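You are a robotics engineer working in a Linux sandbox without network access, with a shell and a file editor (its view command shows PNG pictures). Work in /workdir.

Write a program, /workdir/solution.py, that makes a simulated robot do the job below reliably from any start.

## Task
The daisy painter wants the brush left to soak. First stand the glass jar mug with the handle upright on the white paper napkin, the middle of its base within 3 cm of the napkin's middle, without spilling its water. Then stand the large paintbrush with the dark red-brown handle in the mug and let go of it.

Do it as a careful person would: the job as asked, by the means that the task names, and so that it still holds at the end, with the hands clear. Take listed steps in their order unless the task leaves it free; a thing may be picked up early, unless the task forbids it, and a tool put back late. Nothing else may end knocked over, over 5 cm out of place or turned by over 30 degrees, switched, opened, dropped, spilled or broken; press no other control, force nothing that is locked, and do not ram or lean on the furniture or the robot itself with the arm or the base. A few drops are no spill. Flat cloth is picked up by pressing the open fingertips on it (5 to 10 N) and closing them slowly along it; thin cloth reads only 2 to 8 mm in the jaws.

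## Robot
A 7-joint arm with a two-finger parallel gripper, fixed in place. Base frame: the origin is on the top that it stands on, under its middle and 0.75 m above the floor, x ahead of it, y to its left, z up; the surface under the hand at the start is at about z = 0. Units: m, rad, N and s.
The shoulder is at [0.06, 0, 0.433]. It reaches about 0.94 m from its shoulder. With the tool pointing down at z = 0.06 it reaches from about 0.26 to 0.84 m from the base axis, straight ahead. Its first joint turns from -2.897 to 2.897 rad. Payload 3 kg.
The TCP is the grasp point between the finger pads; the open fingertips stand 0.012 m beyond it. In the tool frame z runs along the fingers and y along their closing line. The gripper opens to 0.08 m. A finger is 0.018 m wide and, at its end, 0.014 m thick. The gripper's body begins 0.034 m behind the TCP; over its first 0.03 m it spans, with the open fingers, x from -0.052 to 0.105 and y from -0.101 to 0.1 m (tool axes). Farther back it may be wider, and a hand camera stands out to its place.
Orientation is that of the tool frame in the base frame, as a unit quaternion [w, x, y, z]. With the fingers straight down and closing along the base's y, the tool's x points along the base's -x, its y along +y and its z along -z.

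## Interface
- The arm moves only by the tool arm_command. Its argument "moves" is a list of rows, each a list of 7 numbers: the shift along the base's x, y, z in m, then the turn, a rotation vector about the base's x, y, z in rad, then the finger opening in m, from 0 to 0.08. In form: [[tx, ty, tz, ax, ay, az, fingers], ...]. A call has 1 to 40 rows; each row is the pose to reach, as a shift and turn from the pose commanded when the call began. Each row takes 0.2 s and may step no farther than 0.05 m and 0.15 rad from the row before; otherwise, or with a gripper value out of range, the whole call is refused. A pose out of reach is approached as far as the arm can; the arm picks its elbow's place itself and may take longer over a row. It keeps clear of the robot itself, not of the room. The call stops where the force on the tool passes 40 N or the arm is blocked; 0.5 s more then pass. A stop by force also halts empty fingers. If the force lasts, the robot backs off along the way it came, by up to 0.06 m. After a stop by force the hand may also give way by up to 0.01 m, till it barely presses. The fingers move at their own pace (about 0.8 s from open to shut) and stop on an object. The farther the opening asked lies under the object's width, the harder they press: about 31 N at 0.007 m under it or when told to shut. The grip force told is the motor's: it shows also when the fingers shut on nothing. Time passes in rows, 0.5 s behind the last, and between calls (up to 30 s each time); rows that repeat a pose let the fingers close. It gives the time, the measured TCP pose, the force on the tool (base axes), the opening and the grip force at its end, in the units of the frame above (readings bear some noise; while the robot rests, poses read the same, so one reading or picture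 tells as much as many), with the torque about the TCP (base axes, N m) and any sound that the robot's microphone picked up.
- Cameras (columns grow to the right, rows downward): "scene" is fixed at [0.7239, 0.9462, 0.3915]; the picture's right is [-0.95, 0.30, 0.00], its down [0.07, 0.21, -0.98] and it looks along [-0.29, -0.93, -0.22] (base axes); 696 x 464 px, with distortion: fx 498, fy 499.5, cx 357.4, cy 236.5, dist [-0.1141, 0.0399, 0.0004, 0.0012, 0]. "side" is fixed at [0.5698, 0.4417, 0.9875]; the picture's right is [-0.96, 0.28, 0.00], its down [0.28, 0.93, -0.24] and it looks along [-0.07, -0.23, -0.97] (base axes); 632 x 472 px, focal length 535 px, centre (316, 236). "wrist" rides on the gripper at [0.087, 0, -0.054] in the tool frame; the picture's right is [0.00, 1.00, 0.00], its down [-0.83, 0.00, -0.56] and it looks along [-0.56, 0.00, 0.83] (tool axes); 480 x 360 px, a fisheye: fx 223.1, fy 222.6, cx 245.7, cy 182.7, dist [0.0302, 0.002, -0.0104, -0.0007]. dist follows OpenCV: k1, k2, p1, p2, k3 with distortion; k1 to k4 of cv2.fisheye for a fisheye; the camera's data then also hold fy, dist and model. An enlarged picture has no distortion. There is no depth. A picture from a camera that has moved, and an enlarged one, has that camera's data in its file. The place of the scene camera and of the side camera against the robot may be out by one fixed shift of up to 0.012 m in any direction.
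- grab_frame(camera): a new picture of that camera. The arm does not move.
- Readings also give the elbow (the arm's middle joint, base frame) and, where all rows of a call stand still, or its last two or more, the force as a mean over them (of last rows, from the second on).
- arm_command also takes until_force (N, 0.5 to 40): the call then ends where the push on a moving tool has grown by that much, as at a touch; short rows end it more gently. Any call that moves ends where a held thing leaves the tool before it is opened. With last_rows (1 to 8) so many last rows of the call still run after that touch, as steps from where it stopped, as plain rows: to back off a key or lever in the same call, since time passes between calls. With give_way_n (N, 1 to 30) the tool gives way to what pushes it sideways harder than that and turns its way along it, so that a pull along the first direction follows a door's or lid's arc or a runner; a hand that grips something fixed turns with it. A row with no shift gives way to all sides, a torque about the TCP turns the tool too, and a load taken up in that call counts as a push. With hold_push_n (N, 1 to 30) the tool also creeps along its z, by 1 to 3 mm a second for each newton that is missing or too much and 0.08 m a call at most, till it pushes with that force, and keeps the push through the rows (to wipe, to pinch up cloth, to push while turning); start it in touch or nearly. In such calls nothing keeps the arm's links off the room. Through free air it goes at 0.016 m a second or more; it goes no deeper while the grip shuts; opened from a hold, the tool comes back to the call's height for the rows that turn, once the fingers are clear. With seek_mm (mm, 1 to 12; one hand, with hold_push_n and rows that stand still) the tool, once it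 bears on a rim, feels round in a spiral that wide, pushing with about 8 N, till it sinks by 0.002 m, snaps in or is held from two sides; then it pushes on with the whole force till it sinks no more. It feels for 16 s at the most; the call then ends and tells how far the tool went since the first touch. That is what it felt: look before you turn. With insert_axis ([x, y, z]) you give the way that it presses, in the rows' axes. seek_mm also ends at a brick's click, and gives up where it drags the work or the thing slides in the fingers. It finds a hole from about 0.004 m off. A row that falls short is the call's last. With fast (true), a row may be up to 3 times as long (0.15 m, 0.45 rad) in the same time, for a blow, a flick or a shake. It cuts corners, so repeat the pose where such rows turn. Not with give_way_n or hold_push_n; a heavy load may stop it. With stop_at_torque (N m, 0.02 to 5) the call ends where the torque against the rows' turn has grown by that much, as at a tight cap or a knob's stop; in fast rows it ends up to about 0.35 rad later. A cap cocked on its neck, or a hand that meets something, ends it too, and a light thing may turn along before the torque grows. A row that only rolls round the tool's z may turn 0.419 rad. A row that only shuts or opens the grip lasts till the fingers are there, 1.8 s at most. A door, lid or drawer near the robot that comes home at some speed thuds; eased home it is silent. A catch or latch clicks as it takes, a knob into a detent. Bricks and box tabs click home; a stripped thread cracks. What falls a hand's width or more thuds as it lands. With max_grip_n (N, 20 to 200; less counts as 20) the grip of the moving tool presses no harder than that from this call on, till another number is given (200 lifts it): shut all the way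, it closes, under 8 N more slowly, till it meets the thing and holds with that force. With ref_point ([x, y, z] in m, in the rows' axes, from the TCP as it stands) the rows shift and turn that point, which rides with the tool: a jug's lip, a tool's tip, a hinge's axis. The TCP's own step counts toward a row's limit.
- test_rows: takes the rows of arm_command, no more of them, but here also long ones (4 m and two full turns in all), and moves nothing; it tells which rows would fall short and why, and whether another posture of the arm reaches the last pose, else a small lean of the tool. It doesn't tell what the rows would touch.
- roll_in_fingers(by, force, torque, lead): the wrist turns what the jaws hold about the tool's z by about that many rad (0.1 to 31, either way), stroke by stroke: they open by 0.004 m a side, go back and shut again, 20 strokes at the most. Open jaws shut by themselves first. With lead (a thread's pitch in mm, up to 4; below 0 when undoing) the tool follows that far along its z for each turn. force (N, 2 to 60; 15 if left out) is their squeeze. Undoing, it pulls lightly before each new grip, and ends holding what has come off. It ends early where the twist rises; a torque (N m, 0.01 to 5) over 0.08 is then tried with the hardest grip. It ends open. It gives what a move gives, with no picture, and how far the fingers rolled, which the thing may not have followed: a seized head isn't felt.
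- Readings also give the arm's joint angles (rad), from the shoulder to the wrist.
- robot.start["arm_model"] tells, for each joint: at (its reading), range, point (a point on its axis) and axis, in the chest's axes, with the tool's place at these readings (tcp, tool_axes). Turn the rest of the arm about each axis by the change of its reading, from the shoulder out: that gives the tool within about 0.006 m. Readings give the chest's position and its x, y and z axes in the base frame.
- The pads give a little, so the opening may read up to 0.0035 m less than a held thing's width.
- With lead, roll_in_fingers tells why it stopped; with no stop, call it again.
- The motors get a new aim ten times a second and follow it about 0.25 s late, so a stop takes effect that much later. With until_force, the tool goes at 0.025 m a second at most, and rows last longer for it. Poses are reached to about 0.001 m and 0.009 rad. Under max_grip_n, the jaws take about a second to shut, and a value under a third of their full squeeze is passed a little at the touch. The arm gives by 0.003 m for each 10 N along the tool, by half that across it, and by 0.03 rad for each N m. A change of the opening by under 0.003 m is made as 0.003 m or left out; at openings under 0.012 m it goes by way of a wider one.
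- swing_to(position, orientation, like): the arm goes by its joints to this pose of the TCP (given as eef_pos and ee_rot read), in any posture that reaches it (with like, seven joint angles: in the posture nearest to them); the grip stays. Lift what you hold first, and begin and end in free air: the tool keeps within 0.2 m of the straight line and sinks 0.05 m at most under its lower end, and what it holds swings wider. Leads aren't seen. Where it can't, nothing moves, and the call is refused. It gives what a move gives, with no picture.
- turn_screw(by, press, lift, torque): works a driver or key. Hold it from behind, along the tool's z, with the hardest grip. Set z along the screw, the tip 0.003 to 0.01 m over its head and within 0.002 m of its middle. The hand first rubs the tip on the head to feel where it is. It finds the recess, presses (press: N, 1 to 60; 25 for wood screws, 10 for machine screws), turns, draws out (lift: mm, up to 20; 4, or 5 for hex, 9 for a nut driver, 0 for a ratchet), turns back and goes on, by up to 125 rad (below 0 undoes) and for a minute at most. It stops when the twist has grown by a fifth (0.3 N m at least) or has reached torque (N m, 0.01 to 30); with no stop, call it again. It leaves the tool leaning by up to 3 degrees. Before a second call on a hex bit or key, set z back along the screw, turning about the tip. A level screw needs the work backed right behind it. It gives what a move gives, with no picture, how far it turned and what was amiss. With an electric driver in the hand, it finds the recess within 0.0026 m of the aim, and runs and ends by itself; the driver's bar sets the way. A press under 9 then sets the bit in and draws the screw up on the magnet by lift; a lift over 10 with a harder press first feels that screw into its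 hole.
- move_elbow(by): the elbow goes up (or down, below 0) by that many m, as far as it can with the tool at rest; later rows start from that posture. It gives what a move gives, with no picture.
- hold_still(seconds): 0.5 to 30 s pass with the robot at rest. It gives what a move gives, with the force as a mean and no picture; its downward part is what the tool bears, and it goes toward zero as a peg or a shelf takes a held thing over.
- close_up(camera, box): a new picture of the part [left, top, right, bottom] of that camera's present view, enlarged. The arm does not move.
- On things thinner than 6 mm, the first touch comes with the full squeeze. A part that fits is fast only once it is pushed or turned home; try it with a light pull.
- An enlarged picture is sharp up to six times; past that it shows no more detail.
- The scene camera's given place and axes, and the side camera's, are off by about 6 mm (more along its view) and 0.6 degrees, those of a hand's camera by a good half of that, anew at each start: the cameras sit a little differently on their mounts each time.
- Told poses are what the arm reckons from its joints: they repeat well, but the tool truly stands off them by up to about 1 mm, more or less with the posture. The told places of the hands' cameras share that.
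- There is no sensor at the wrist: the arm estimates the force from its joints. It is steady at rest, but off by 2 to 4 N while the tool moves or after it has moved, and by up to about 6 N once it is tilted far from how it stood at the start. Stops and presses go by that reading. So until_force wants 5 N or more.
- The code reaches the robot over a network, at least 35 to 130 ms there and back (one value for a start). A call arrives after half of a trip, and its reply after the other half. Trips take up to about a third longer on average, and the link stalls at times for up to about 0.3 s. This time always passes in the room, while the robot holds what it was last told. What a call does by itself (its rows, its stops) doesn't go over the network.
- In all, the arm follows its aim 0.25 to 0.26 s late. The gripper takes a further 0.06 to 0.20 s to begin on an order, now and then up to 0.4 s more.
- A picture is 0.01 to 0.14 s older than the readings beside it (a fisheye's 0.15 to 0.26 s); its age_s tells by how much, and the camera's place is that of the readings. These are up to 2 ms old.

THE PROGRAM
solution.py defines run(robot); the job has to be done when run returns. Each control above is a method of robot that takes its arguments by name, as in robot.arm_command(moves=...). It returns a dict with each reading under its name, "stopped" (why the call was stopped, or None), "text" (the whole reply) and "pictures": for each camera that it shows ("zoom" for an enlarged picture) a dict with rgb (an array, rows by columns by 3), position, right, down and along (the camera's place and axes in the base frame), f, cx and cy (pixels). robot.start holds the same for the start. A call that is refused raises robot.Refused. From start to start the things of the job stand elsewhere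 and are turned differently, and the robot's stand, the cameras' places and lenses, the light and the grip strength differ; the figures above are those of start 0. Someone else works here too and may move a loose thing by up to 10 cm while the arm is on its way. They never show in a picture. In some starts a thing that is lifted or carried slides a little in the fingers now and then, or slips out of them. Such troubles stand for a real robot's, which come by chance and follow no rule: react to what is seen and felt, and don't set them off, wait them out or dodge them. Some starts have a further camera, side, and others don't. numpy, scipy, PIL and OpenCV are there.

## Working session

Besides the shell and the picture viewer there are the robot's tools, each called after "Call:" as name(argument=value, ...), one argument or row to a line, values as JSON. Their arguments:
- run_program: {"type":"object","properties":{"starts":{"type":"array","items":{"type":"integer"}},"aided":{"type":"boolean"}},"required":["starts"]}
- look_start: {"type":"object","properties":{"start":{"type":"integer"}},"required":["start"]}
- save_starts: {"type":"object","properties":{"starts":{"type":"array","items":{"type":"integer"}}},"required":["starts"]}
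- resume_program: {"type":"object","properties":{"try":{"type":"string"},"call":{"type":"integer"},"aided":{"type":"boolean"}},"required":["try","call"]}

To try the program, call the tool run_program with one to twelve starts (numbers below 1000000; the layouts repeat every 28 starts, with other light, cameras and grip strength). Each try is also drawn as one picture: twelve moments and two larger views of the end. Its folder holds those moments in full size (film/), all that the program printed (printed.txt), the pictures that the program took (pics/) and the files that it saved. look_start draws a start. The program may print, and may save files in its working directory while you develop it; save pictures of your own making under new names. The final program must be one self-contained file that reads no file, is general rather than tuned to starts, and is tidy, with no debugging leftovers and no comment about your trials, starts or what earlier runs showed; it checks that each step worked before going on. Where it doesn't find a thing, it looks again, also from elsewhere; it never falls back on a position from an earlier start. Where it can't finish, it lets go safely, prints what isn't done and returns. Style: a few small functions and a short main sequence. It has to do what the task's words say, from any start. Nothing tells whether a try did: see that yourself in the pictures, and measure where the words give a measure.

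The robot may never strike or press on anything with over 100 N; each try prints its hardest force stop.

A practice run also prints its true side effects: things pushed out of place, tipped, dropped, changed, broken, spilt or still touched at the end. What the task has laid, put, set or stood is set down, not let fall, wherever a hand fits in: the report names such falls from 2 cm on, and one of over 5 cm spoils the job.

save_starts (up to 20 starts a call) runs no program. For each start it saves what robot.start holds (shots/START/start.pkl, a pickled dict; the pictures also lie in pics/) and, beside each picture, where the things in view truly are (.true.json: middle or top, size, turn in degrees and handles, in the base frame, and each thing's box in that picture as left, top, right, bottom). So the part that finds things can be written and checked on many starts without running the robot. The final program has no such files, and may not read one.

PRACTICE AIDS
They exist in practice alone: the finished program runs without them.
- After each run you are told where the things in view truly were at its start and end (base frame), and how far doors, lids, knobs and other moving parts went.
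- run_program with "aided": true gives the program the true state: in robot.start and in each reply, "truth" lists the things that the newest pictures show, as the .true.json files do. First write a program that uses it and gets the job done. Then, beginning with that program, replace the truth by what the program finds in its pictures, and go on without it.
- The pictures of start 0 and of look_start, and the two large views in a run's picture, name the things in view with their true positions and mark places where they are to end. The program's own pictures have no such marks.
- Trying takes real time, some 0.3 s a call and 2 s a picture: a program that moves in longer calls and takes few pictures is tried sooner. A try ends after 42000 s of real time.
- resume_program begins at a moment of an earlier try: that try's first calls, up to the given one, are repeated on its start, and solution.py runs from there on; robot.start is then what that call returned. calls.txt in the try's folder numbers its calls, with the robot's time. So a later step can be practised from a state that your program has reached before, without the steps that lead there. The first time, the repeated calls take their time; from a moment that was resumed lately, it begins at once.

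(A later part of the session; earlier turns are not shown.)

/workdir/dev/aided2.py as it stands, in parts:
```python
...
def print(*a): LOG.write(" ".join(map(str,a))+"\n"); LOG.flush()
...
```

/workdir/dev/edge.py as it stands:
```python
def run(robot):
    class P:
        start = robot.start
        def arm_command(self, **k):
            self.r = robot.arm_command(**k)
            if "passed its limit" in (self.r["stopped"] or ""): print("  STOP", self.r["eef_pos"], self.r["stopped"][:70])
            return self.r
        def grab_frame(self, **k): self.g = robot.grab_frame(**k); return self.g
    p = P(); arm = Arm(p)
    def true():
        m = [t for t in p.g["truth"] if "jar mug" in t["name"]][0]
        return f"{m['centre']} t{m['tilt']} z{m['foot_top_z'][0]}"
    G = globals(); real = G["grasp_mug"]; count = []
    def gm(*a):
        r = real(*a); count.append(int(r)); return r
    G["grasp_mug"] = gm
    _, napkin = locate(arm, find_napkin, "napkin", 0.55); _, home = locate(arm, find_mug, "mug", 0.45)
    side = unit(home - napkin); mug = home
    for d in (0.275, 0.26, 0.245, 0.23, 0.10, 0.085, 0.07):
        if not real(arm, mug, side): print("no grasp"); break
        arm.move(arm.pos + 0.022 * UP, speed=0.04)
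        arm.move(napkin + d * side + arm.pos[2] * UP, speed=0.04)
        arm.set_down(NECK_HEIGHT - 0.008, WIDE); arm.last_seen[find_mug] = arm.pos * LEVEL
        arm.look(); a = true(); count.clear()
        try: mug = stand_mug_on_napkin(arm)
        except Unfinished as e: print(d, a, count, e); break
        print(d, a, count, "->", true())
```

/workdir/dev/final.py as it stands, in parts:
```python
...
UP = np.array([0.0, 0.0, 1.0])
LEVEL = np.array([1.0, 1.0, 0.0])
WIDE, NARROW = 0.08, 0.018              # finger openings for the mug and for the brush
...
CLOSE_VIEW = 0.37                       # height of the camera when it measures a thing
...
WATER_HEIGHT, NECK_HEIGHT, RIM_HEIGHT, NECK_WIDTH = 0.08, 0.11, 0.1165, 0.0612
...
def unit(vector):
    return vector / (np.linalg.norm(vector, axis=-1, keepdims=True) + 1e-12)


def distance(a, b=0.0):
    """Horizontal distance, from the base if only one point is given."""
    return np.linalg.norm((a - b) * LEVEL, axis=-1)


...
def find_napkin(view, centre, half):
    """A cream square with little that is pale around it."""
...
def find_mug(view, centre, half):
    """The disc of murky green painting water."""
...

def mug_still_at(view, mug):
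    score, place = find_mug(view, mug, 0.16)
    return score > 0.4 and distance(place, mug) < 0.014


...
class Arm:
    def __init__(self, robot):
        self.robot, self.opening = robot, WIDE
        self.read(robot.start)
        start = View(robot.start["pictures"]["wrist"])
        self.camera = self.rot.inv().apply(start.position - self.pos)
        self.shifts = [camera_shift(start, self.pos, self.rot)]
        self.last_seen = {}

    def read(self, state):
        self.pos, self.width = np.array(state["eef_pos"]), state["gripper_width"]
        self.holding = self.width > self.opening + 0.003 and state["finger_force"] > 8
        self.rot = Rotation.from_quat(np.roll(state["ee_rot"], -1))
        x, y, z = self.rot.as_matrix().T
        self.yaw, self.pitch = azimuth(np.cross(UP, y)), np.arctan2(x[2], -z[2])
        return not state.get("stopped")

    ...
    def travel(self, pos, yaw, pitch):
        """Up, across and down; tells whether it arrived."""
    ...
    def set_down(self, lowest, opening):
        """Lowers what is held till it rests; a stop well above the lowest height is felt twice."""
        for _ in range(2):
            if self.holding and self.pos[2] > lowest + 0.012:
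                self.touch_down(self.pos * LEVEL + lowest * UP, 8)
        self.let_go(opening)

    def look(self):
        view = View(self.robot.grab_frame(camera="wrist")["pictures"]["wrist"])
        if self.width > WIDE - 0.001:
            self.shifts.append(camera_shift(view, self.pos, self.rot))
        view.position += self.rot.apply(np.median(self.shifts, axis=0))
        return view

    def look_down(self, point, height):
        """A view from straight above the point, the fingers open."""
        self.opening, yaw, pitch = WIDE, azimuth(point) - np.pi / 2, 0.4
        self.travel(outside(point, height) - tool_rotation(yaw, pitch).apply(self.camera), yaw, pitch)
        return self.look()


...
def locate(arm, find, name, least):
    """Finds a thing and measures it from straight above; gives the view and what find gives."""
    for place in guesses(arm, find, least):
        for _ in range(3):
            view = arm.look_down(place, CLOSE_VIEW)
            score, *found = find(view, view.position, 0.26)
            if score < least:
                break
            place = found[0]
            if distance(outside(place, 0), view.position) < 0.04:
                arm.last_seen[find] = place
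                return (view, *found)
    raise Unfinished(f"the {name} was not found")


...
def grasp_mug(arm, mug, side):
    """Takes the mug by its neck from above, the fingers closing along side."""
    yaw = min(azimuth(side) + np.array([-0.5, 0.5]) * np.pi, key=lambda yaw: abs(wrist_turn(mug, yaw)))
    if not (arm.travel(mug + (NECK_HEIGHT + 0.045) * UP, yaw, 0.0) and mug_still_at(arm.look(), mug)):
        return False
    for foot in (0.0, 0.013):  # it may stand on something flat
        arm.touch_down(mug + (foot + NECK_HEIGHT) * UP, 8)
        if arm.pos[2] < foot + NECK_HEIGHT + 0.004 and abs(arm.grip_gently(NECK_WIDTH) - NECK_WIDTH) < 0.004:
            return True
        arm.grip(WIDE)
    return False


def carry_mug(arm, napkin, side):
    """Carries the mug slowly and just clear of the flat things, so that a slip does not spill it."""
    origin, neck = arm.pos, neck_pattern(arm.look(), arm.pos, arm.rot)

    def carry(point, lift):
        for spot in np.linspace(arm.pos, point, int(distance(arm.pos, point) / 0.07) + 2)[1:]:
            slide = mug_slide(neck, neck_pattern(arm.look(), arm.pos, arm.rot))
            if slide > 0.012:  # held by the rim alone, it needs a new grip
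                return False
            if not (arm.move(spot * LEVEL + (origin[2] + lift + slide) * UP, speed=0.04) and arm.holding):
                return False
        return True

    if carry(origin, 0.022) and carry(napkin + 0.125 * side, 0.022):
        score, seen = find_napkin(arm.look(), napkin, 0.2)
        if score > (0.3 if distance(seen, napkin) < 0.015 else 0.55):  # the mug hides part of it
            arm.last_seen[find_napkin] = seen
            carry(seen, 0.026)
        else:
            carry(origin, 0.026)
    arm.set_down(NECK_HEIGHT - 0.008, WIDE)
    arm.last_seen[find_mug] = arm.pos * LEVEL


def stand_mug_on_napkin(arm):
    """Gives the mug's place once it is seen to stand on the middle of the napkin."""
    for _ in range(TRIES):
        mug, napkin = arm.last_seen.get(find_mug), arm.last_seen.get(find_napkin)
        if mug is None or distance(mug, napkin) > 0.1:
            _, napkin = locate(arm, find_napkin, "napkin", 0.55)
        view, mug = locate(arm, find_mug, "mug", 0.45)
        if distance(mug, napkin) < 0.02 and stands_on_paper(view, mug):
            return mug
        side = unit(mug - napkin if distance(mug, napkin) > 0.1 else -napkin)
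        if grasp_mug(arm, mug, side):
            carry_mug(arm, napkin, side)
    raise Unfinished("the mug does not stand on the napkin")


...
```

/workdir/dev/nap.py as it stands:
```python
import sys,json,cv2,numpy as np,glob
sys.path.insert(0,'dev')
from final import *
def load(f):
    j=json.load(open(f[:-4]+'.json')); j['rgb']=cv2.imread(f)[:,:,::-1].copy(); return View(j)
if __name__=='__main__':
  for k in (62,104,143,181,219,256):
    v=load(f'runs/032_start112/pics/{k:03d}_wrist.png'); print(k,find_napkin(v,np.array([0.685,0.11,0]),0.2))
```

View /workdir/runs/042_start2/film.png

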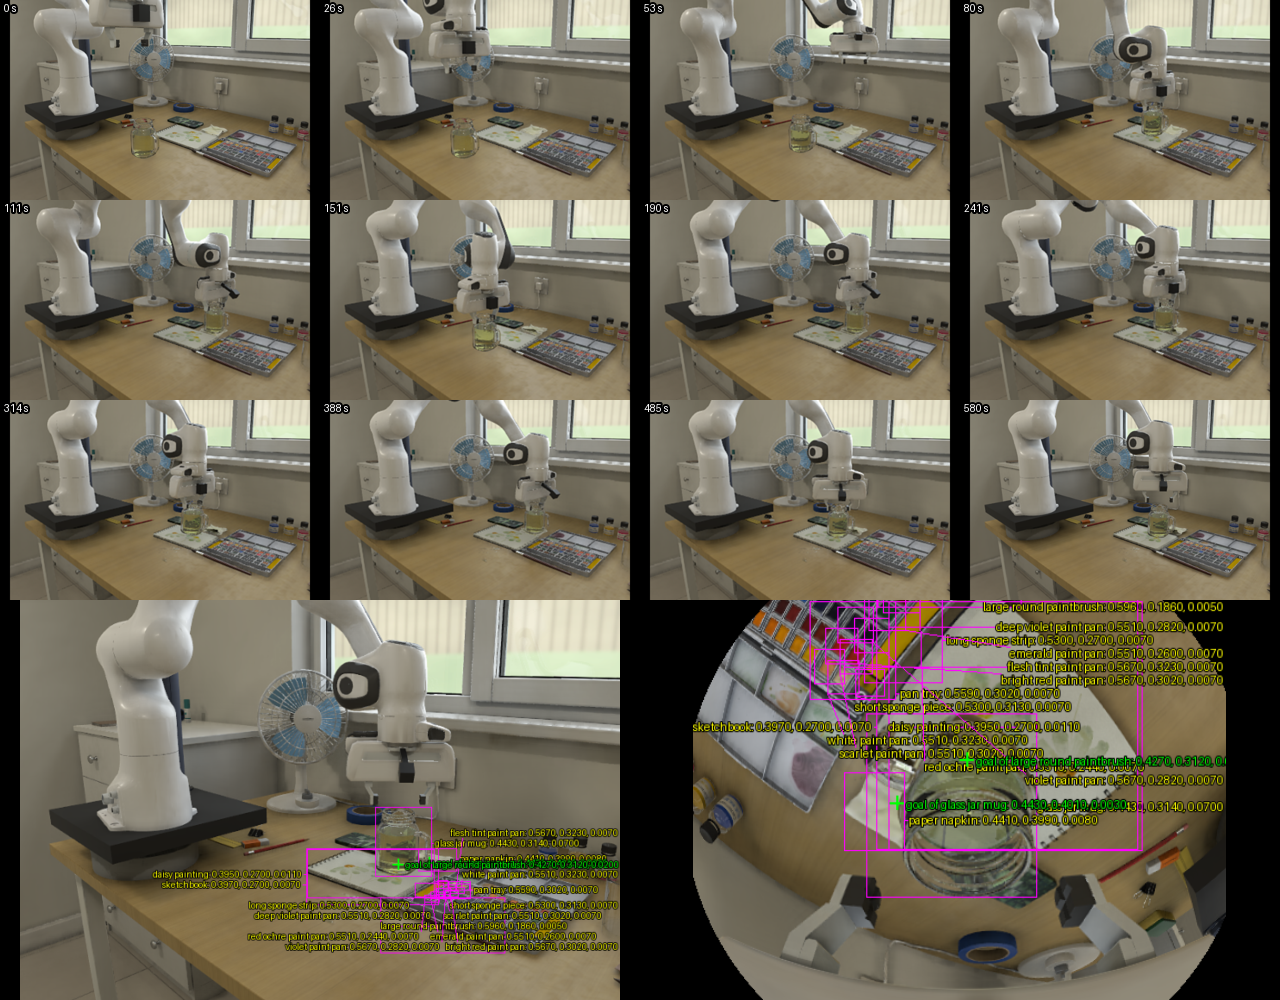

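```bash
cd /workdir && cp dev/final.py solution.py; ls runs/042_start2 runs/042_start2/pics | head -20; tail -130 runs/042_start2/calls.txt | cut -c1-170
```

```text
runs/042_start2:
calls.txt
film
film.png
pics
printed.txt
solution.py

runs/042_start2/pics:
000_scene.json
000_scene.png
000_side.json
000_side.png
000_wrist.json
000_wrist.png
004_wrist.json
004_wrist.png
006_wrist.json
006_wrist.png
010_wrist.json
235 414.2 s arm_command
236 414.2 s grab_frame
237 416.2 s arm_command
238 418.0 s arm_command
239 418.1 s grab_frame
240 422.1 s arm_command
241 424.1 s arm_command
242 425.1 s arm_command
243 426.9 s arm_command
244 428.5 s arm_command
245 430.5 s arm_command
246 431.7 s arm_command
247 431.7 s grab_frame
248 431.8 s grab_frame
249 433.4 s arm_command
250 433.5 s grab_frame
251 435.5 s arm_command
252 435.5 s grab_frame
253 437.5 s arm_command
254 437.6 s grab_frame
255 437.7 s grab_frame
256 439.7 s arm_command
257 439.7 s grab_frame
258 441.7 s arm_command
259 444.5 s arm_command
260 445.6 s arm_command
261 447.4 s arm_command
262 448.5 s arm_command
263 450.3 s arm_command
264 452.3 s arm_command
265 452.3 s grab_frame
266 454.4 s arm_command
267 456.1 s arm_command
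268 456.2 s grab_frame
269 460.2 s arm_command
270 462.6 s arm_command
271 463.5 s arm_command
272 465.1 s arm_command
273 466.7 s arm_command
274 469.8 s arm_command
275 470.8 s arm_command
276 470.9 s grab_frame
277 470.9 s grab_frame
278 472.5 s arm_command
279 472.6 s grab_frame
280 474.6 s arm_command
281 474.6 s grab_frame
282 476.6 s arm_command
283 476.7 s grab_frame
284 476.8 s grab_frame
285 478.8 s arm_command
286 478.9 s grab_frame
287 480.8 s arm_command
288 483.6 s arm_command
289 484.9 s arm_command
290 486.2 s arm_command
291 487.6 s arm_command
292 489.4 s arm_command
293 491.4 s arm_command
294 491.4 s grab_frame
295 493.4 s arm_command
296 495.2 s arm_command
297 495.3 s grab_frame
298 497.1 s arm_command
299 499.0 s arm_command
300 499.1 s grab_frame
301 501.1 s arm_command
302 502.9 s arm_command
303 502.9 s grab_frame
304 504.8 s arm_command
305 506.7 s arm_command
306 506.8 s grab_frame
307 508.8 s arm_command
308 510.6 s arm_command
309 510.6 s grab_frame
310 514.7 s arm_command
311 516.1 s arm_command
312 517.3 s arm_command
313 517.4 s grab_frame
314 517.5 s grab_frame
315 519.1 s arm_command
316 519.1 s grab_frame
317 521.1 s arm_command
318 521.2 s grab_frame
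319 523.2 s arm_command
320 523.3 s grab_frame
321 523.4 s grab_frame
322 525.4 s arm_command
323 525.4 s grab_frame
324 527.4 s arm_command
325 530.2 s arm_command
326 531.1 s arm_command
327 532.3 s arm_command
328 533.7 s arm_command
329 535.4 s arm_command
330 537.4 s arm_command
331 537.5 s grab_frame
332 539.5 s arm_command
333 541.3 s arm_command
334 541.3 s grab_frame
335 543.1 s arm_command
336 545.1 s arm_command
337 545.2 s grab_frame
338 547.2 s arm_command
339 549.0 s arm_command
340 549.0 s grab_frame
341 550.8 s arm_command
342 552.8 s arm_command
343 552.9 s grab_frame
344 554.9 s arm_command
345 556.6 s arm_command
346 556.7 s grab_frame
347 558.5 s arm_command
348 560.5 s arm_command
349 560.5 s grab_frame
350 562.6 s arm_command
351 564.3 s arm_command
352 564.4 s grab_frame
353 566.2 s arm_command
354 568.2 s arm_command
355 568.3 s grab_frame
356 570.3 s arm_command
357 572.0 s arm_command
358 572.1 s grab_frame
359 573.9 s arm_command
360 576.0 s arm_command
361 576.1 s grab_frame
362 578.1 s arm_command
363 579.9 s arm_command
364 579.9 s grab_frame
```

```bash
cd /workdir && cat > dev/t1.py <<'E'
import sys,json,glob,numpy as np,cv2
sys.path.insert(0,'dev')
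from final import *
from nap import load
ims=[]
for f in sorted(glob.glob('runs/042_start2/pics/*_wrist.png')):
    k=int(f.split('/')[-1][:3])
    if k<200: continue
    v=load(f); s,p=find_mug(v,np.array([0.427,0.312,0]),0.16)
    print(k,np.round(v.position,3),f'{s:.2f}',np.round(p[:2],3))
for k in (236,239,247,340,343,364):
    ims.append(cv2.imread(f'runs/042_start2/pics/{k}_wrist.png'))
cv2.imwrite('dev/v.png',np.vstack([np.hstack(ims[:3]),np.hstack(ims[3:])]))
E
python3 dev/t1.py
```

```text
200 [0.318 0.174 0.168] 0.47 [0.401 0.17 ]
202 [0.317 0.176 0.185] 0.52 [0.405 0.168]
204 [0.327 0.235 0.197] 0.63 [0.405 0.218]
207 [0.337 0.294 0.196] 0.67 [0.415 0.278]
208 [0.337 0.294 0.196] 0.67 [0.415 0.278]
215 [0.446 0.408 0.37 ] 0.86 [0.421 0.28 ]
218 [0.422 0.281 0.369] 0.97 [0.423 0.28 ]
221 [0.338 0.289 0.208] 0.80 [0.429 0.28 ]
230 [0.338 0.289 0.174] 0.69 [0.431 0.276]
231 [0.338 0.289 0.174] 0.69 [0.431 0.276]
233 [0.338 0.289 0.196] 0.66 [0.417 0.276]
235 [0.339 0.291 0.196] 0.65 [0.417 0.28 ]
236 [0.339 0.292 0.196] 0.66 [0.417 0.28 ]
238 [0.349 0.355 0.201] 0.52 [0.431 0.342]
247 [0.444 0.408 0.37 ] 1.00 [0.439 0.406]
250 [0.526 0.391 0.208] 0.83 [0.441 0.406]
261 [0.508 0.294 0.214] 0.81 [0.417 0.31 ]
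264 [0.444 0.408 0.37 ] 0.89 [0.423 0.3  ]
266 [0.421 0.308 0.37 ] 0.97 [0.421 0.314]
270 [0.481 0.248 0.208] 0.56 [0.425 0.302]
273 [0.423 0.314 0.37 ] 0.95 [0.421 0.312]
276 [0.482 0.25  0.207] 0.54 [0.423 0.3  ]
284 [0.483 0.248 0.174] 0.61 [0.435 0.292]
285 [0.483 0.248 0.174] 0.61 [0.435 0.292]
288 [0.483 0.247 0.196] 0.68 [0.419 0.298]
290 [0.445 0.25  0.197] 0.69 [0.379 0.302]
292 [0.408 0.252 0.197] 0.69 [0.343 0.304]
293 [0.408 0.252 0.197] 0.70 [0.343 0.304]
295 [0.445 0.25  0.2  ] 0.70 [0.379 0.302]
303 [0.423 0.312 0.37 ] 0.96 [0.423 0.314]
306 [0.483 0.249 0.207] 0.55 [0.427 0.3  ]
315 [0.483 0.249 0.174] 0.59 [0.431 0.3  ]
316 [0.483 0.249 0.174] 0.59 [0.431 0.3  ]
318 [0.482 0.249 0.192] 0.68 [0.423 0.298]
320 [0.445 0.251 0.196] 0.70 [0.385 0.304]
322 [0.408 0.252 0.196] 0.70 [0.343 0.302]
323 [0.408 0.252 0.196] 0.71 [0.345 0.302]
325 [0.445 0.25  0.2  ] 0.71 [0.379 0.304]
334 [0.424 0.313 0.37 ] 0.96 [0.423 0.314]
337 [0.483 0.249 0.207] 0.56 [0.429 0.3  ]
340 [0.424 0.314 0.37 ] 0.96 [0.423 0.314]
343 [0.484 0.249 0.207] 0.55 [0.431 0.302]
346 [0.425 0.314 0.37 ] 0.96 [0.425 0.314]
350 [0.484 0.248 0.207] 0.55 [0.427 0.3  ]
354 [0.486 0.249 0.172] 0.62 [0.437 0.296]
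355 [0.486 0.249 0.172] 0.62 [0.435 0.294]
357 [0.485 0.248 0.188] 0.64 [0.427 0.298]
359 [0.447 0.25  0.196] 0.70 [0.383 0.304]
361 [0.408 0.252 0.196] 0.69 [0.341 0.304]
362 [0.408 0.252 0.196] 0.70 [0.339 0.306]
364 [0.447 0.251 0.2  ] 0.70 [0.379 0.304]
372 [0.427 0.314 0.37 ] 0.97 [0.425 0.316]
376 [0.484 0.25  0.207] 0.55 [0.431 0.304]
379 [0.426 0.316 0.37 ] 0.96 [0.425 0.316]
382 [0.487 0.25  0.206] 0.54 [0.435 0.296]
385 [0.427 0.317 0.37 ] 0.95 [0.425 0.316]
388 [0.484 0.249 0.207] 0.56 [0.431 0.304]
391 [0.426 0.315 0.37 ] 0.96 [0.425 0.316]
394 [0.483 0.25  0.208] 0.54 [0.435 0.3  ]
398 [0.426 0.316 0.37 ] 0.95 [0.425 0.316]
401 [0.484 0.249 0.208] 0.55 [0.431 0.3  ]
404 [0.426 0.316 0.37 ] 0.96 [0.425 0.316]
407 [0.484 0.25  0.208] 0.55 [0.431 0.304][ WARN:0@1.376] global loadsave.cpp:275 findDecoder imread_('runs/042_start2/pics/239_wrist.png'): can't open/read file: check file path/integrity
Traceback (most recent call last):
  File "/workdir/dev/t1.py", line 13, in <module>
    cv2.imwrite('dev/v.png',np.vstack([np.hstack(ims[:3]),np.hstack(ims[3:])]))
                                       ~~~~~~~~~^^^^^^^^^
ValueError: all the input arrays must have same number of dimensions, but the array at index 0 has 3 dimension(s) and the array at index 1 has 1 dimension(s)
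```

View /workdir/dev/v.png

```text
The path /workdir/dev/v.png does not exist. Please provide a valid path.
```

```bash
cd /workdir && cat > dev/t1.py <<'E'
import sys,json,glob,numpy as np,cv2
sys.path.insert(0,'dev')
from final import *
from nap import load
ims=[]
for k in (235,264,292,322,361,385):
    v=load(f'runs/042_start2/pics/{k}_wrist.png'); print(k,find_napkin(v,np.array([0.44,0.405,0]),0.2),find_napkin(v,np.array([0.44,0.405,0]),0.012))
    ims.append(cv2.imread(f'runs/042_start2/pics/{k}_wrist.png'))
cv2.imwrite('dev/v.png',np.vstack([np.hstack(ims[:3]),np.hstack(ims[3:])]))
E
python3 dev/t1.py
```

```text
235 (np.float32(0.73760885), array([0.446, 0.408, 0.   ])) (np.float32(0.10367249), array([0.428, 0.393, 0.   ]))
264 (np.float32(0.74392486), array([0.443, 0.402, 0.   ])) (np.float32(0.10645987), array([0.428, 0.393, 0.   ]))
292 (np.float32(0.3945717), array([0.467, 0.411, 0.   ])) (np.float32(0.10132859), array([0.428, 0.393, 0.   ]))
322 (np.float32(0.42748964), array([0.467, 0.408, 0.   ])) (np.float32(0.098547585), array([0.428, 0.393, 0.   ]))
361 (np.float32(0.45173222), array([0.467, 0.411, 0.   ])) (np.float32(0.10688559), array([0.428, 0.393, 0.   ]))
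385 (np.float32(0.57554924), array([0.443, 0.405, 0.   ])) (np.float32(0.10361268), array([0.428, 0.393, 0.   ]))
```

View /workdir/dev/v.png

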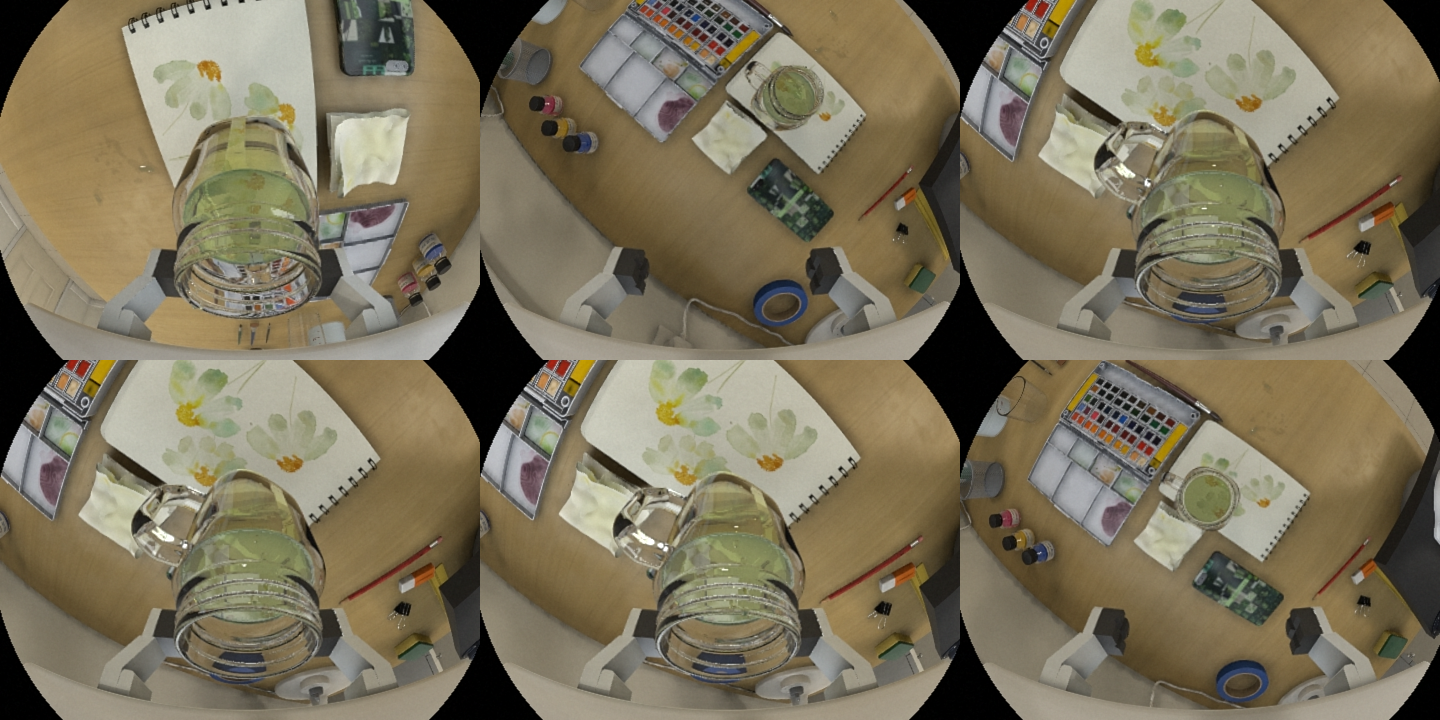

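```bash
cd /workdir && cat > dev/nap3.py <<'E'
import sys,json,glob,numpy as np
sys.path.insert(0,'dev')
from final import *
from nap import load
rows=[]
for d in sorted(glob.glob('runs/032_*')+glob.glob('runs/023_*')+glob.glob('runs/018_*')+glob.glob('runs/042_*2')):
    ref=None; out=[]
    for f in sorted(glob.glob(d+'/pics/*_wrist.json')):
        j=json.load(open(f)); p=np.array(j['position'])
        if abs(p[2]-0.37)<0.01 and ref is None:
            s,pl=find_napkin(load(f[:-5]+'.png'),p,0.26)
            if s>0.6 and distance(pl,p)<0.05: ref=pl
        if ref is None or not (0.188<p[2]<0.205) or j['along'][2]>-0.8: continue
        al=np.array(j['along'])*LEVEL; tcp=p*LEVEL+0.087*unit(al); gap=distance(tcp,ref)
        if gap>0.3 or gap<0.04: continue
        s,pl=find_napkin(load(f[:-5]+'.png'),ref,0.2)
        rows.append((gap,s,distance(pl,ref),(pl-ref)@unit(ref-tcp)))
rows=np.array(rows)
for lo,hi in ((.04,.08),(.08,.115),(.115,.14),(.14,.17),(.17,.2),(.2,.24),(.24,.3)):
    r=rows[(rows[:,0]>=lo)&(rows[:,0]<hi)]
    if len(r): print(lo,hi,len(r),'score',np.round(np.percentile(r[:,1],[0,10,50]),2),'err',np.round(np.percentile(r[:,2],[50,90,100]),3),'along',np.round(np.median(r[:,3]),3))
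r=rows[rows[:,1]>0.62]; print('sure',len(r),np.round(np.sort(r[:,2])[-12:],3))
r=rows[(rows[:,1]>0.55)&(rows[:,1]<0.7)]; print(np.round(r[np.argsort(r[:,1])],3))
E
python3 dev/nap3.py
```

```text
0.04 0.08 35 score [0.27 0.47 0.58] err [0.004 0.007 0.015] along 0.002
0.08 0.115 8 score [0.36 0.36 0.37] err [0.191 0.192 0.193] along -0.19
0.115 0.14 11 score [0.38 0.38 0.45] err [0.027 0.027 0.03 ] along 0.019
0.17 0.2 6 score [0.7  0.77 0.85] err [0.003 0.006 0.009] along 0.003
0.24 0.3 7 score [0.71 0.74 0.88] err [0.006 0.006 0.006] along 0.006
sure 27 [0.006 0.006 0.006 0.006 0.006 0.007 0.009 0.009 0.009 0.009 0.009 0.009]
[[ 0.065  0.559  0.003 -0.002]
 [ 0.059  0.572  0.007  0.006]
 [ 0.063  0.576  0.007  0.007]
 [ 0.061  0.579  0.003  0.001]
 [ 0.063  0.583  0.007 -0.002]
 [ 0.066  0.59   0.007  0.002]
 [ 0.065  0.591  0.     0.   ]
 [ 0.061  0.592  0.006  0.006]
 [ 0.064  0.593  0.003 -0.002]
 [ 0.063  0.599  0.     0.   ]
 [ 0.062  0.614  0.007  0.002]
 [ 0.062  0.616  0.003  0.001]
 [ 0.062  0.621  0.004  0.004]
 [ 0.064  0.628  0.003  0.002]
 [ 0.061  0.653  0.004  0.004]
 [ 0.058  0.664  0.004  0.004]
 [ 0.062  0.666  0.003  0.003]
 [ 0.063  0.674  0.006  0.003]
 [ 0.065  0.693  0.006  0.003]
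 [ 0.063  0.694  0.007  0.007]]
```

```bash
cd /workdir && sed -i 's/0.188<p\[2\]<0.205/0.18<p[2]<0.205/; $d' dev/nap3.py && echo "r=rows[(rows[:,1]>0.5)&(rows[:,1]<0.72)&(rows[:,0]>0.08)]; print(np.round(r[np.argsort(r[:,1])],3))" >> dev/nap3.py && python3 dev/nap3.py
```

```text
0.04 0.08 38 score [0.27 0.47 0.58] err [0.004 0.008 0.015] along 0.002
0.08 0.115 9 score [0.36 0.36 0.37] err [0.191 0.192 0.193] along -0.19
0.115 0.14 95 score [0.38 0.61 0.8 ] err [0.004 0.009 0.03 ] along 0.0
0.17 0.2 48 score [0.68 0.71 0.81] err [0.003 0.009 0.012] along 0.0
0.2 0.24 6 score [0.7  0.72 0.78] err [0.005 0.015 0.016] along 0.0
0.24 0.3 52 score [0.62 0.64 0.8 ] err [0.006 0.011 0.016] along 0.002
sure 195 [0.009 0.011 0.011 0.011 0.011 0.012 0.012 0.013 0.013 0.015 0.016 0.016]
[[ 0.127  0.605  0.     0.   ]
 [ 0.128  0.611  0.003  0.001]
 [ 0.127  0.612  0.003  0.001]
 [ 0.128  0.612  0.     0.   ]
 [ 0.127  0.615  0.003 -0.003]
 [ 0.252  0.616  0.013  0.01 ]
 [ 0.299  0.616  0.     0.   ]
 [ 0.127  0.618  0.003  0.001]
 [ 0.294  0.618  0.007  0.007]
 [ 0.127  0.619  0.003  0.001]
 [ 0.127  0.622  0.     0.   ]
 [ 0.128  0.627  0.003  0.001]
 [ 0.289  0.637  0.013  0.011]
 [ 0.128  0.638  0.     0.   ]
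 [ 0.257  0.639  0.011  0.007]
 [ 0.259  0.64   0.011  0.007]
 [ 0.128  0.642  0.     0.   ]
 [ 0.128  0.645  0.003  0.001]
 [ 0.299  0.657  0.003 -0.001]
 [ 0.126  0.675  0.     0.   ]
 [ 0.256  0.678  0.011 -0.011]
 [ 0.194  0.68   0.009  0.004]
 [ 0.182  0.68   0.012 -0.011]
 [ 0.253  0.682  0.003 -0.002]
 [ 0.126  0.687  0.003 -0.003]
 [ 0.295  0.692  0.016 -0.016]
 [ 0.238  0.696  0.016 -0.016]
 [ 0.13   0.697  0.009  0.004]
 [ 0.192  0.698  0.009  0.004]
 [ 0.126  0.7    0.009 -0.008]
 [ 0.126  0.703  0.009 -0.008]
 [ 0.126  0.703  0.     0.   ]
 [ 0.19   0.704  0.009  0.004]
 [ 0.13   0.709  0.009  0.001]
 [ 0.26   0.709  0.003  0.003]
 [ 0.126  0.711  0.003 -0.002]
 [ 0.18   0.711  0.011  0.008]
 [ 0.191  0.716  0.     0.   ]]
```

```bash
cd /workdir && python3 - <<'E'
p='dev/final.py'; s=open(p).read()
def rep(a,b):
    global s
    assert s.count(a)==1,a; s=s.replace(a,b)
rep('''def mug_still_at(view, mug):
    score, place = find_mug(view, mug, 0.16)
    return score > 0.4 and distance(place, mug) < 0.014
''','''def mug_still_at(view, mug, tolerance=0.014):
    score, place = find_mug(view, mug, 0.16)
    return score > 0.4 and distance(place, mug) < tolerance
''')
rep('''    if not (arm.travel(mug + (NECK_HEIGHT + 0.045) * UP, yaw, 0.0) and mug_still_at(arm.look(), mug)):
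''','''    if not (arm.travel(mug + (NECK_HEIGHT + 0.045) * UP, yaw, 0.0) and mug_still_at(arm.look(), mug, 0.022)):
''')
old=s[s.index("    if carry(origin, 0.022) and carry(napkin + 0.125"):s.index("    arm.set_down(NECK_HEIGHT - 0.008, WIDE)")]
rep(old,'''    if carry(origin, 0.022) and carry(napkin + 0.18 * side, 0.022):  # nearer, the handle may hide it
        score, seen = find_napkin(arm.look(), napkin, 0.2)
        if score > 0.55 and distance(seen, napkin) > 0.015:
            arm.last_seen[find_napkin] = napkin = seen
        carry(napkin if score > 0.55 else origin, 0.026)
''')
rep('''        side = unit(mug - napkin if distance(mug, napkin) > 0.1 else -napkin)
''','''        side = unit(arm.first_seen[find_mug] - napkin)
''')
rep('''        self.last_seen = {}
''','''        self.first_seen, self.last_seen = {}, {}
''')
rep('''                arm.last_seen[find] = place
''','''                arm.first_seen.setdefault(find, place)
                arm.last_seen[find] = place
''')
open(p,'w').write(s)
E
sed -i 's/for d in (0.275, 0.26, 0.245, 0.23, 0.10, 0.085, 0.07):/for d in (0.17, 0.10, 0.085, 0.07, 0.05):/' dev/edge.py; cat dev/final.py dev/edge.py > solution.py
```

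```text
(no output)
```

Call:
run_program(
  starts=[0,2],
  aided=true,
)

```text
start 0: the program ran to its end; ended at 455 s after 240 calls; force stops 1, the hardest at 44 N; side effects: none; picture: runs/043_start0/film.png
truly, at the start (base frame, m): glass jar mug middle [0.569, 0.466, 0.059], turned -135.0 degrees; paper napkin middle [0.684, 0.112, 0.003], its own corners [[0.68, 0.175, 0.0], [0.68, 0.175, 0.001], [0.679, 0.17, 0.015], [0.685, 0.17, 0.012]], 24% lying open; large round paintbrush middle [0.417, 0.155, 0.005], turned 43.0 degrees; clean water glass middle [0.364, -0.131, 0.046], turned -135.0 degrees; vermilion paint pan middle [0.428, -0.028, 0.007], turned -135.0 degrees; red orange paint pan middle [0.439, -0.017, 0.007], turned -136.0 degrees; sky blue paint pan middle [0.413, -0.014, 0.007], turned -135.0 degrees; mauve paint pan middle [0.425, -0.002, 0.007], turned -135.0 degrees; orange paint pan middle [0.454, -0.002, 0.007], turned -135.0 degrees; leaf green paint pan middle [0.399, 0.0, 0.007], turned -135.0 degrees; rose paint pan middle [0.44, 0.013, 0.007], turned -135.0 degrees; slate grey paint pan middle [0.411, 0.012, 0.007], turned -135.0 degrees; pan tray middle [0.419, -0.008, 0.007], turned -135.0 degrees; yellow orange paint pan middle [0.466, 0.01, 0.007], turned -135.0 degrees; blue black paint pan middle [0.426, 0.027, 0.007], turned -135.0 degrees; long sponge strip middle [0.379, -0.012, 0.007]
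truly, at the end (base frame, m): glass jar mug middle [0.66, 0.162, 0.069], turned -131.0 degrees; paper napkin middle [0.681, 0.113, 0.007], its own corners [[0.677, 0.176, 0.007], [0.679, 0.174, 0.008], [0.674, 0.173, 0.009], [0.68, 0.171, 0.008]], 23% lying open; large round paintbrush middle [0.417, 0.155, 0.005], turned 43.0 degrees; daisy painting middle [0.619, 0.237, 0.011], its own corners [[0.636, 0.362, 0.011], [0.495, 0.212, 0.011], [0.602, 0.113, 0.011], [0.742, 0.263, 0.011]], 100% lying open; sketchbook middle [0.617, 0.235, 0.007], turned -133.0 degrees; short sponge piece middle [0.554, 0.111, 0.007]; phone middle [0.792, 0.219, 0.005], turned -133.0 degrees; white paint pan middle [0.546, 0.089, 0.007], turned -135.0 degrees; long sponge strip middle [0.523, 0.141, 0.007]; scarlet paint pan middle [0.531, 0.104, 0.007], turned -135.0 degrees; deep violet paint pan middle [0.517, 0.118, 0.007], turned -134.0 degrees; pan tray middle [0.525, 0.098, 0.007], turned -135.0 degrees; flesh tint paint pan middle [0.534, 0.078, 0.007], turned -134.0 degrees; bright red paint pan middle [0.52, 0.092, 0.007], turned -135.0 degrees; emerald paint pan middle [0.501, 0.133, 0.007], turned -45.0 degrees; violet paint pan middle [0.505, 0.107, 0.007], turned -135.0 degrees
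0.17 [0.627, 0.262, 0.07] t0 z0.011 [1] -> [0.67, 0.097, 0.062] t2 z0.002
  STOP [0.6561, 0.207, 0.1204] stopped in row 8: the force on the tool passed its limit at 44 N (the 
0.1 [0.646, 0.195, 0.07] t0 z0.011 [1] -> [0.669, 0.097, 0.062] t1 z0.002
0.085 [0.652, 0.18, 0.07] t0 z0.011 [1] -> [0.666, 0.097, 0.062] t1 z0.002
0.07 [0.66, 0.162, 0.069] t7 z0.006 [0, 0, 0, 0, 0, 0, 0, 0, 0, 0, 0, 0] the mug does not stand on the napkin

start 2: the program ran to its end; ended at 422 s after 264 calls; force stops 1, the hardest at 40 N; side effects: none; picture: runs/043_start2/film.png
truly, at the start (base frame, m): glass jar mug middle [0.397, 0.067, 0.059], turned 0.0 degrees; paper napkin middle [0.437, 0.405, 0.003], its own corners [[0.395, 0.357, 0.0], [0.396, 0.357, 0.001], [0.4, 0.36, 0.015], [0.395, 0.365, 0.012]], 24% lying open; large round paintbrush middle [0.596, 0.186, 0.005], turned 178.0 degrees
truly, at the end (base frame, m): glass jar mug middle [0.45, 0.423, 0.063], turned 2.0 degrees; paper napkin middle [0.436, 0.414, 0.003], its own corners [[0.402, 0.361, 0.01], [0.403, 0.364, 0.013], [0.407, 0.363, 0.015], [0.404, 0.368, 0.016]], 24% lying open; large round paintbrush middle [0.596, 0.186, 0.005], turned 178.0 degrees; desk fan plug middle [0.28, 0.708, 0.13], turned 0.0 degrees; phone middle [0.285, 0.405, 0.005], turned 2.0 degrees; daisy painting middle [0.395, 0.27, 0.011], its own corners [[0.294, 0.194, 0.011], [0.5, 0.2, 0.011], [0.495, 0.346, 0.011], [0.29, 0.339, 0.011]], 100% lying open; lid middle [0.63, 0.57, 0.063], turned -15.0 degrees; sketchbook middle [0.397, 0.27, 0.007], turned 2.0 degrees; short sponge piece middle [0.53, 0.313, 0.007]; white paint pan middle [0.551, 0.323, 0.007], turned 0.0 degrees; flesh tint paint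 pan middle [0.567, 0.323, 0.007], turned 1.0 degrees; scarlet paint pan middle [0.551, 0.302, 0.007], turned 0.0 degrees; pan tray middle [0.559, 0.302, 0.007], turned 0.0 degrees; blue ink bottle middle [0.63, 0.57, 0.033], turned -15.0 degrees; bright red paint pan middle [0.567, 0.302, 0.007], turned 0.0 degrees; long sponge strip middle [0.53, 0.27, 0.007]
0.17 [0.427, 0.24, 0.07] t0 z0.011 [1] -> [0.46, 0.405, 0.062] t1 z0.002
0.1 [0.438, 0.311, 0.07] t0 z0.011 [1] -> [0.46, 0.404, 0.062] t1 z0.002
0.085 [0.442, 0.324, 0.07] t0 z0.011 [1] -> [0.456, 0.405, 0.062] t1 z0.002
  STOP [0.4285, 0.3413, 0.1141] stopped in row 6: the force on the tool passed its limit at 40 N (the 
0.07 [0.444, 0.339, 0.07] t0 z0.01 [1] -> [0.459, 0.405, 0.062] t1 z0.002
0.05 [0.447, 0.376, 0.065] t10 z0.0 [1, 1] -> [0.45, 0.423, 0.063] t1 z0.003
```

```bash
cd /workdir && cp dev/final.py solution.py; tail -22 runs/043_start0/calls.txt | tr '\n' ';'; cat > dev/t1.py <<'E'
import sys,json,glob,numpy as np,cv2
sys.path.insert(0,'dev')
from final import *
from nap import load
fs=sorted(glob.glob('runs/043_start0/pics/*_wrist.png'))
for f in fs[-12:]:
    v=load(f); s,p=find_mug(v,np.array([0.671,0.174,0]),0.16)
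    print(f[-13:],np.round(v.position,3),f'{s:.2f}',np.round(p[:2],3))
cv2.imwrite('dev/v.png',np.hstack([cv2.imread(f) for f in fs[-3:]]))
E
python3 dev/t1.py
```

```text
219 409.1 s grab_frame;220 413.8 s arm_command;221 415.6 s arm_command;222 415.7 s grab_frame;223 417.6 s arm_command;224 422.2 s arm_command;225 422.3 s grab_frame;226 426.9 s arm_command;227 428.8 s arm_command;228 428.9 s grab_frame;229 430.7 s arm_command;230 435.3 s arm_command;231 435.5 s grab_frame;232 440.1 s arm_command;233 441.9 s arm_command;234 442.1 s grab_frame;235 443.9 s arm_command;236 448.6 s arm_command;237 448.7 s grab_frame;238 453.3 s arm_command;239 455.2 s arm_command;240 455.3 s grab_frame;245_wrist.png [0.671 0.167 0.369] 0.87 [0.675 0.17 ]
248_wrist.png [0.588 0.146 0.206] 0.55 [0.643 0.178]
252_wrist.png [0.672 0.169 0.369] 0.86 [0.675 0.17 ]
255_wrist.png [0.589 0.145 0.207] 0.53 [0.647 0.174]
258_wrist.png [0.673 0.168 0.37 ] 0.86 [0.675 0.17 ]
261_wrist.png [0.587 0.145 0.207] 0.54 [0.643 0.178]
265_wrist.png [0.671 0.167 0.37 ] 0.86 [0.675 0.172]
268_wrist.png [0.588 0.146 0.207] 0.53 [0.649 0.174]
271_wrist.png [0.672 0.169 0.37 ] 0.86 [0.675 0.17 ]
275_wrist.png [0.59  0.146 0.206] 0.54 [0.647 0.174]
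278_wrist.png [0.672 0.168 0.37 ] 0.87 [0.675 0.17 ]
281_wrist.png [0.587 0.146 0.207] 0.56 [0.643 0.178]
```

View /workdir/dev/v.png

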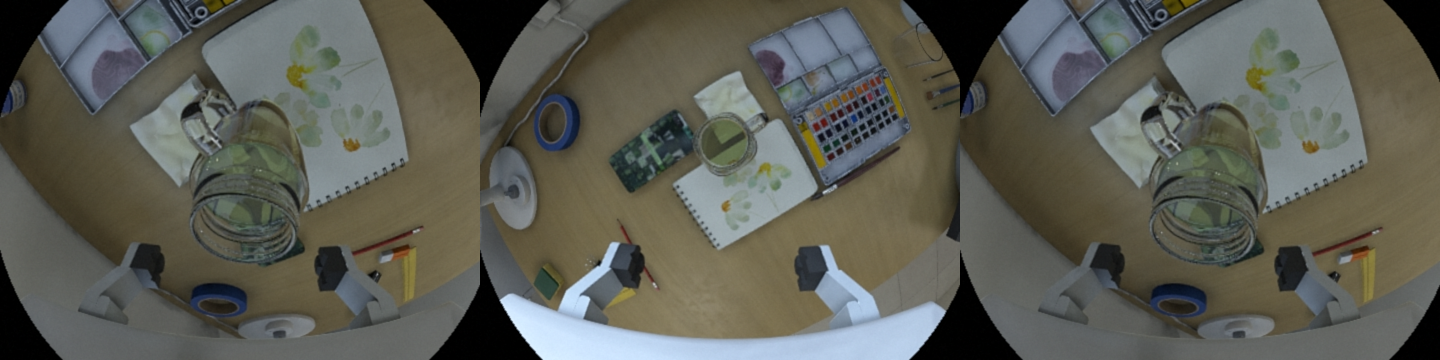

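```bash
cd /workdir && python3 - <<'E'
p='dev/final.py'; s=open(p).read()
def rep(a,b):
    global s
    assert s.count(a)==1,a; s=s.replace(a,b)
rep('''def mug_still_at(view, mug, tolerance=0.014):
    score, place = find_mug(view, mug, 0.16)
    return score > 0.4 and distance(place, mug) < tolerance
''','''def mug_still_at(view, mug):
    score, place = find_mug(view, mug, 0.16)
    return score > 0.4 and distance(place, mug) < 0.014
''')
rep('''    if not (arm.travel(mug + (NECK_HEIGHT + 0.045) * UP, yaw, 0.0) and mug_still_at(arm.look(), mug, 0.022)):
        return False
''','''    over = mug + (NECK_HEIGHT + 0.045) * UP
    ready = arm.travel(over, yaw, 0.0)
    if not mug_still_at(arm.look(), mug):  # moved, or only hard to see from aside
        ready = mug_still_at(arm.look_down(mug, CLOSE_VIEW), mug) and arm.travel(over, yaw, 0.0)
    if not ready:
        return False
''')
open(p,'w').write(s)
E
cat > dev/t2.py <<'E'
import sys,json,glob,numpy as np
sys.path.insert(0,'dev')
from final import *
from nap import load
for d in sorted(glob.glob('runs/032_*')+glob.glob('runs/023_*')):
    ref=None; out=[]
    for f in sorted(glob.glob(d+'/pics/*_wrist.json')):
        j=json.load(open(f)); p=np.array(j['position'])
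        if abs(p[2]-0.37)<0.01:
            s,pl=find_mug(load(f[:-5]+'.png'),p,0.1)
            if s>0.6 and distance(pl,p)<0.04: ref=pl
        elif ref is not None and 0.43<p[2]<0.47 and distance(p,ref)<0.15:
            s,pl=find_mug(load(f[:-5]+'.png'),ref,0.16); out.append(f'{s:.2f}/{distance(pl,ref)*1000:.0f}')
    print(d[5:],*out)
E
python3 dev/t2.py; sed -i 's/for d in (0.17, 0.10, 0.085, 0.07, 0.05):/for d in (0.07, 0.06, 0.05, 0.035, 0.22):/' dev/edge.py; cat dev/final.py dev/edge.py > solution.py
```

```text
023_start100 0.98/8 0.99/8
023_start102 0.99/4 0.99/4
023_start82 0.98/6 0.98/3
023_start85 0.99/7 0.99/7
023_start86 0.99/4 0.99/3
023_start88 0.98/4 0.98/3
023_start89 0.99/4 0.98/4
023_start92 1.00/4 1.00/4
023_start93 0.99/4 0.98/4
023_start95 0.99/2 0.99/2
023_start96 1.00/6 1.00/6
023_start97 0.98/8 0.98/8
032_start112 0.99/9 0.99/9
032_start113 0.98/4 0.98/4
032_start114 0.99/10 0.99/10
032_start115 0.98/9 0.99/9
032_start116 0.98/4 0.98/4
032_start117 0.99/6 0.99/6
032_start118 0.97/4 0.98/4
032_start119 1.00/8 0.99/8
032_start120 0.99/4 0.99/4
032_start121 0.99/4 0.99/4
032_start122 0.98/4 0.98/4
032_start123 0.99/6 0.99/6
```

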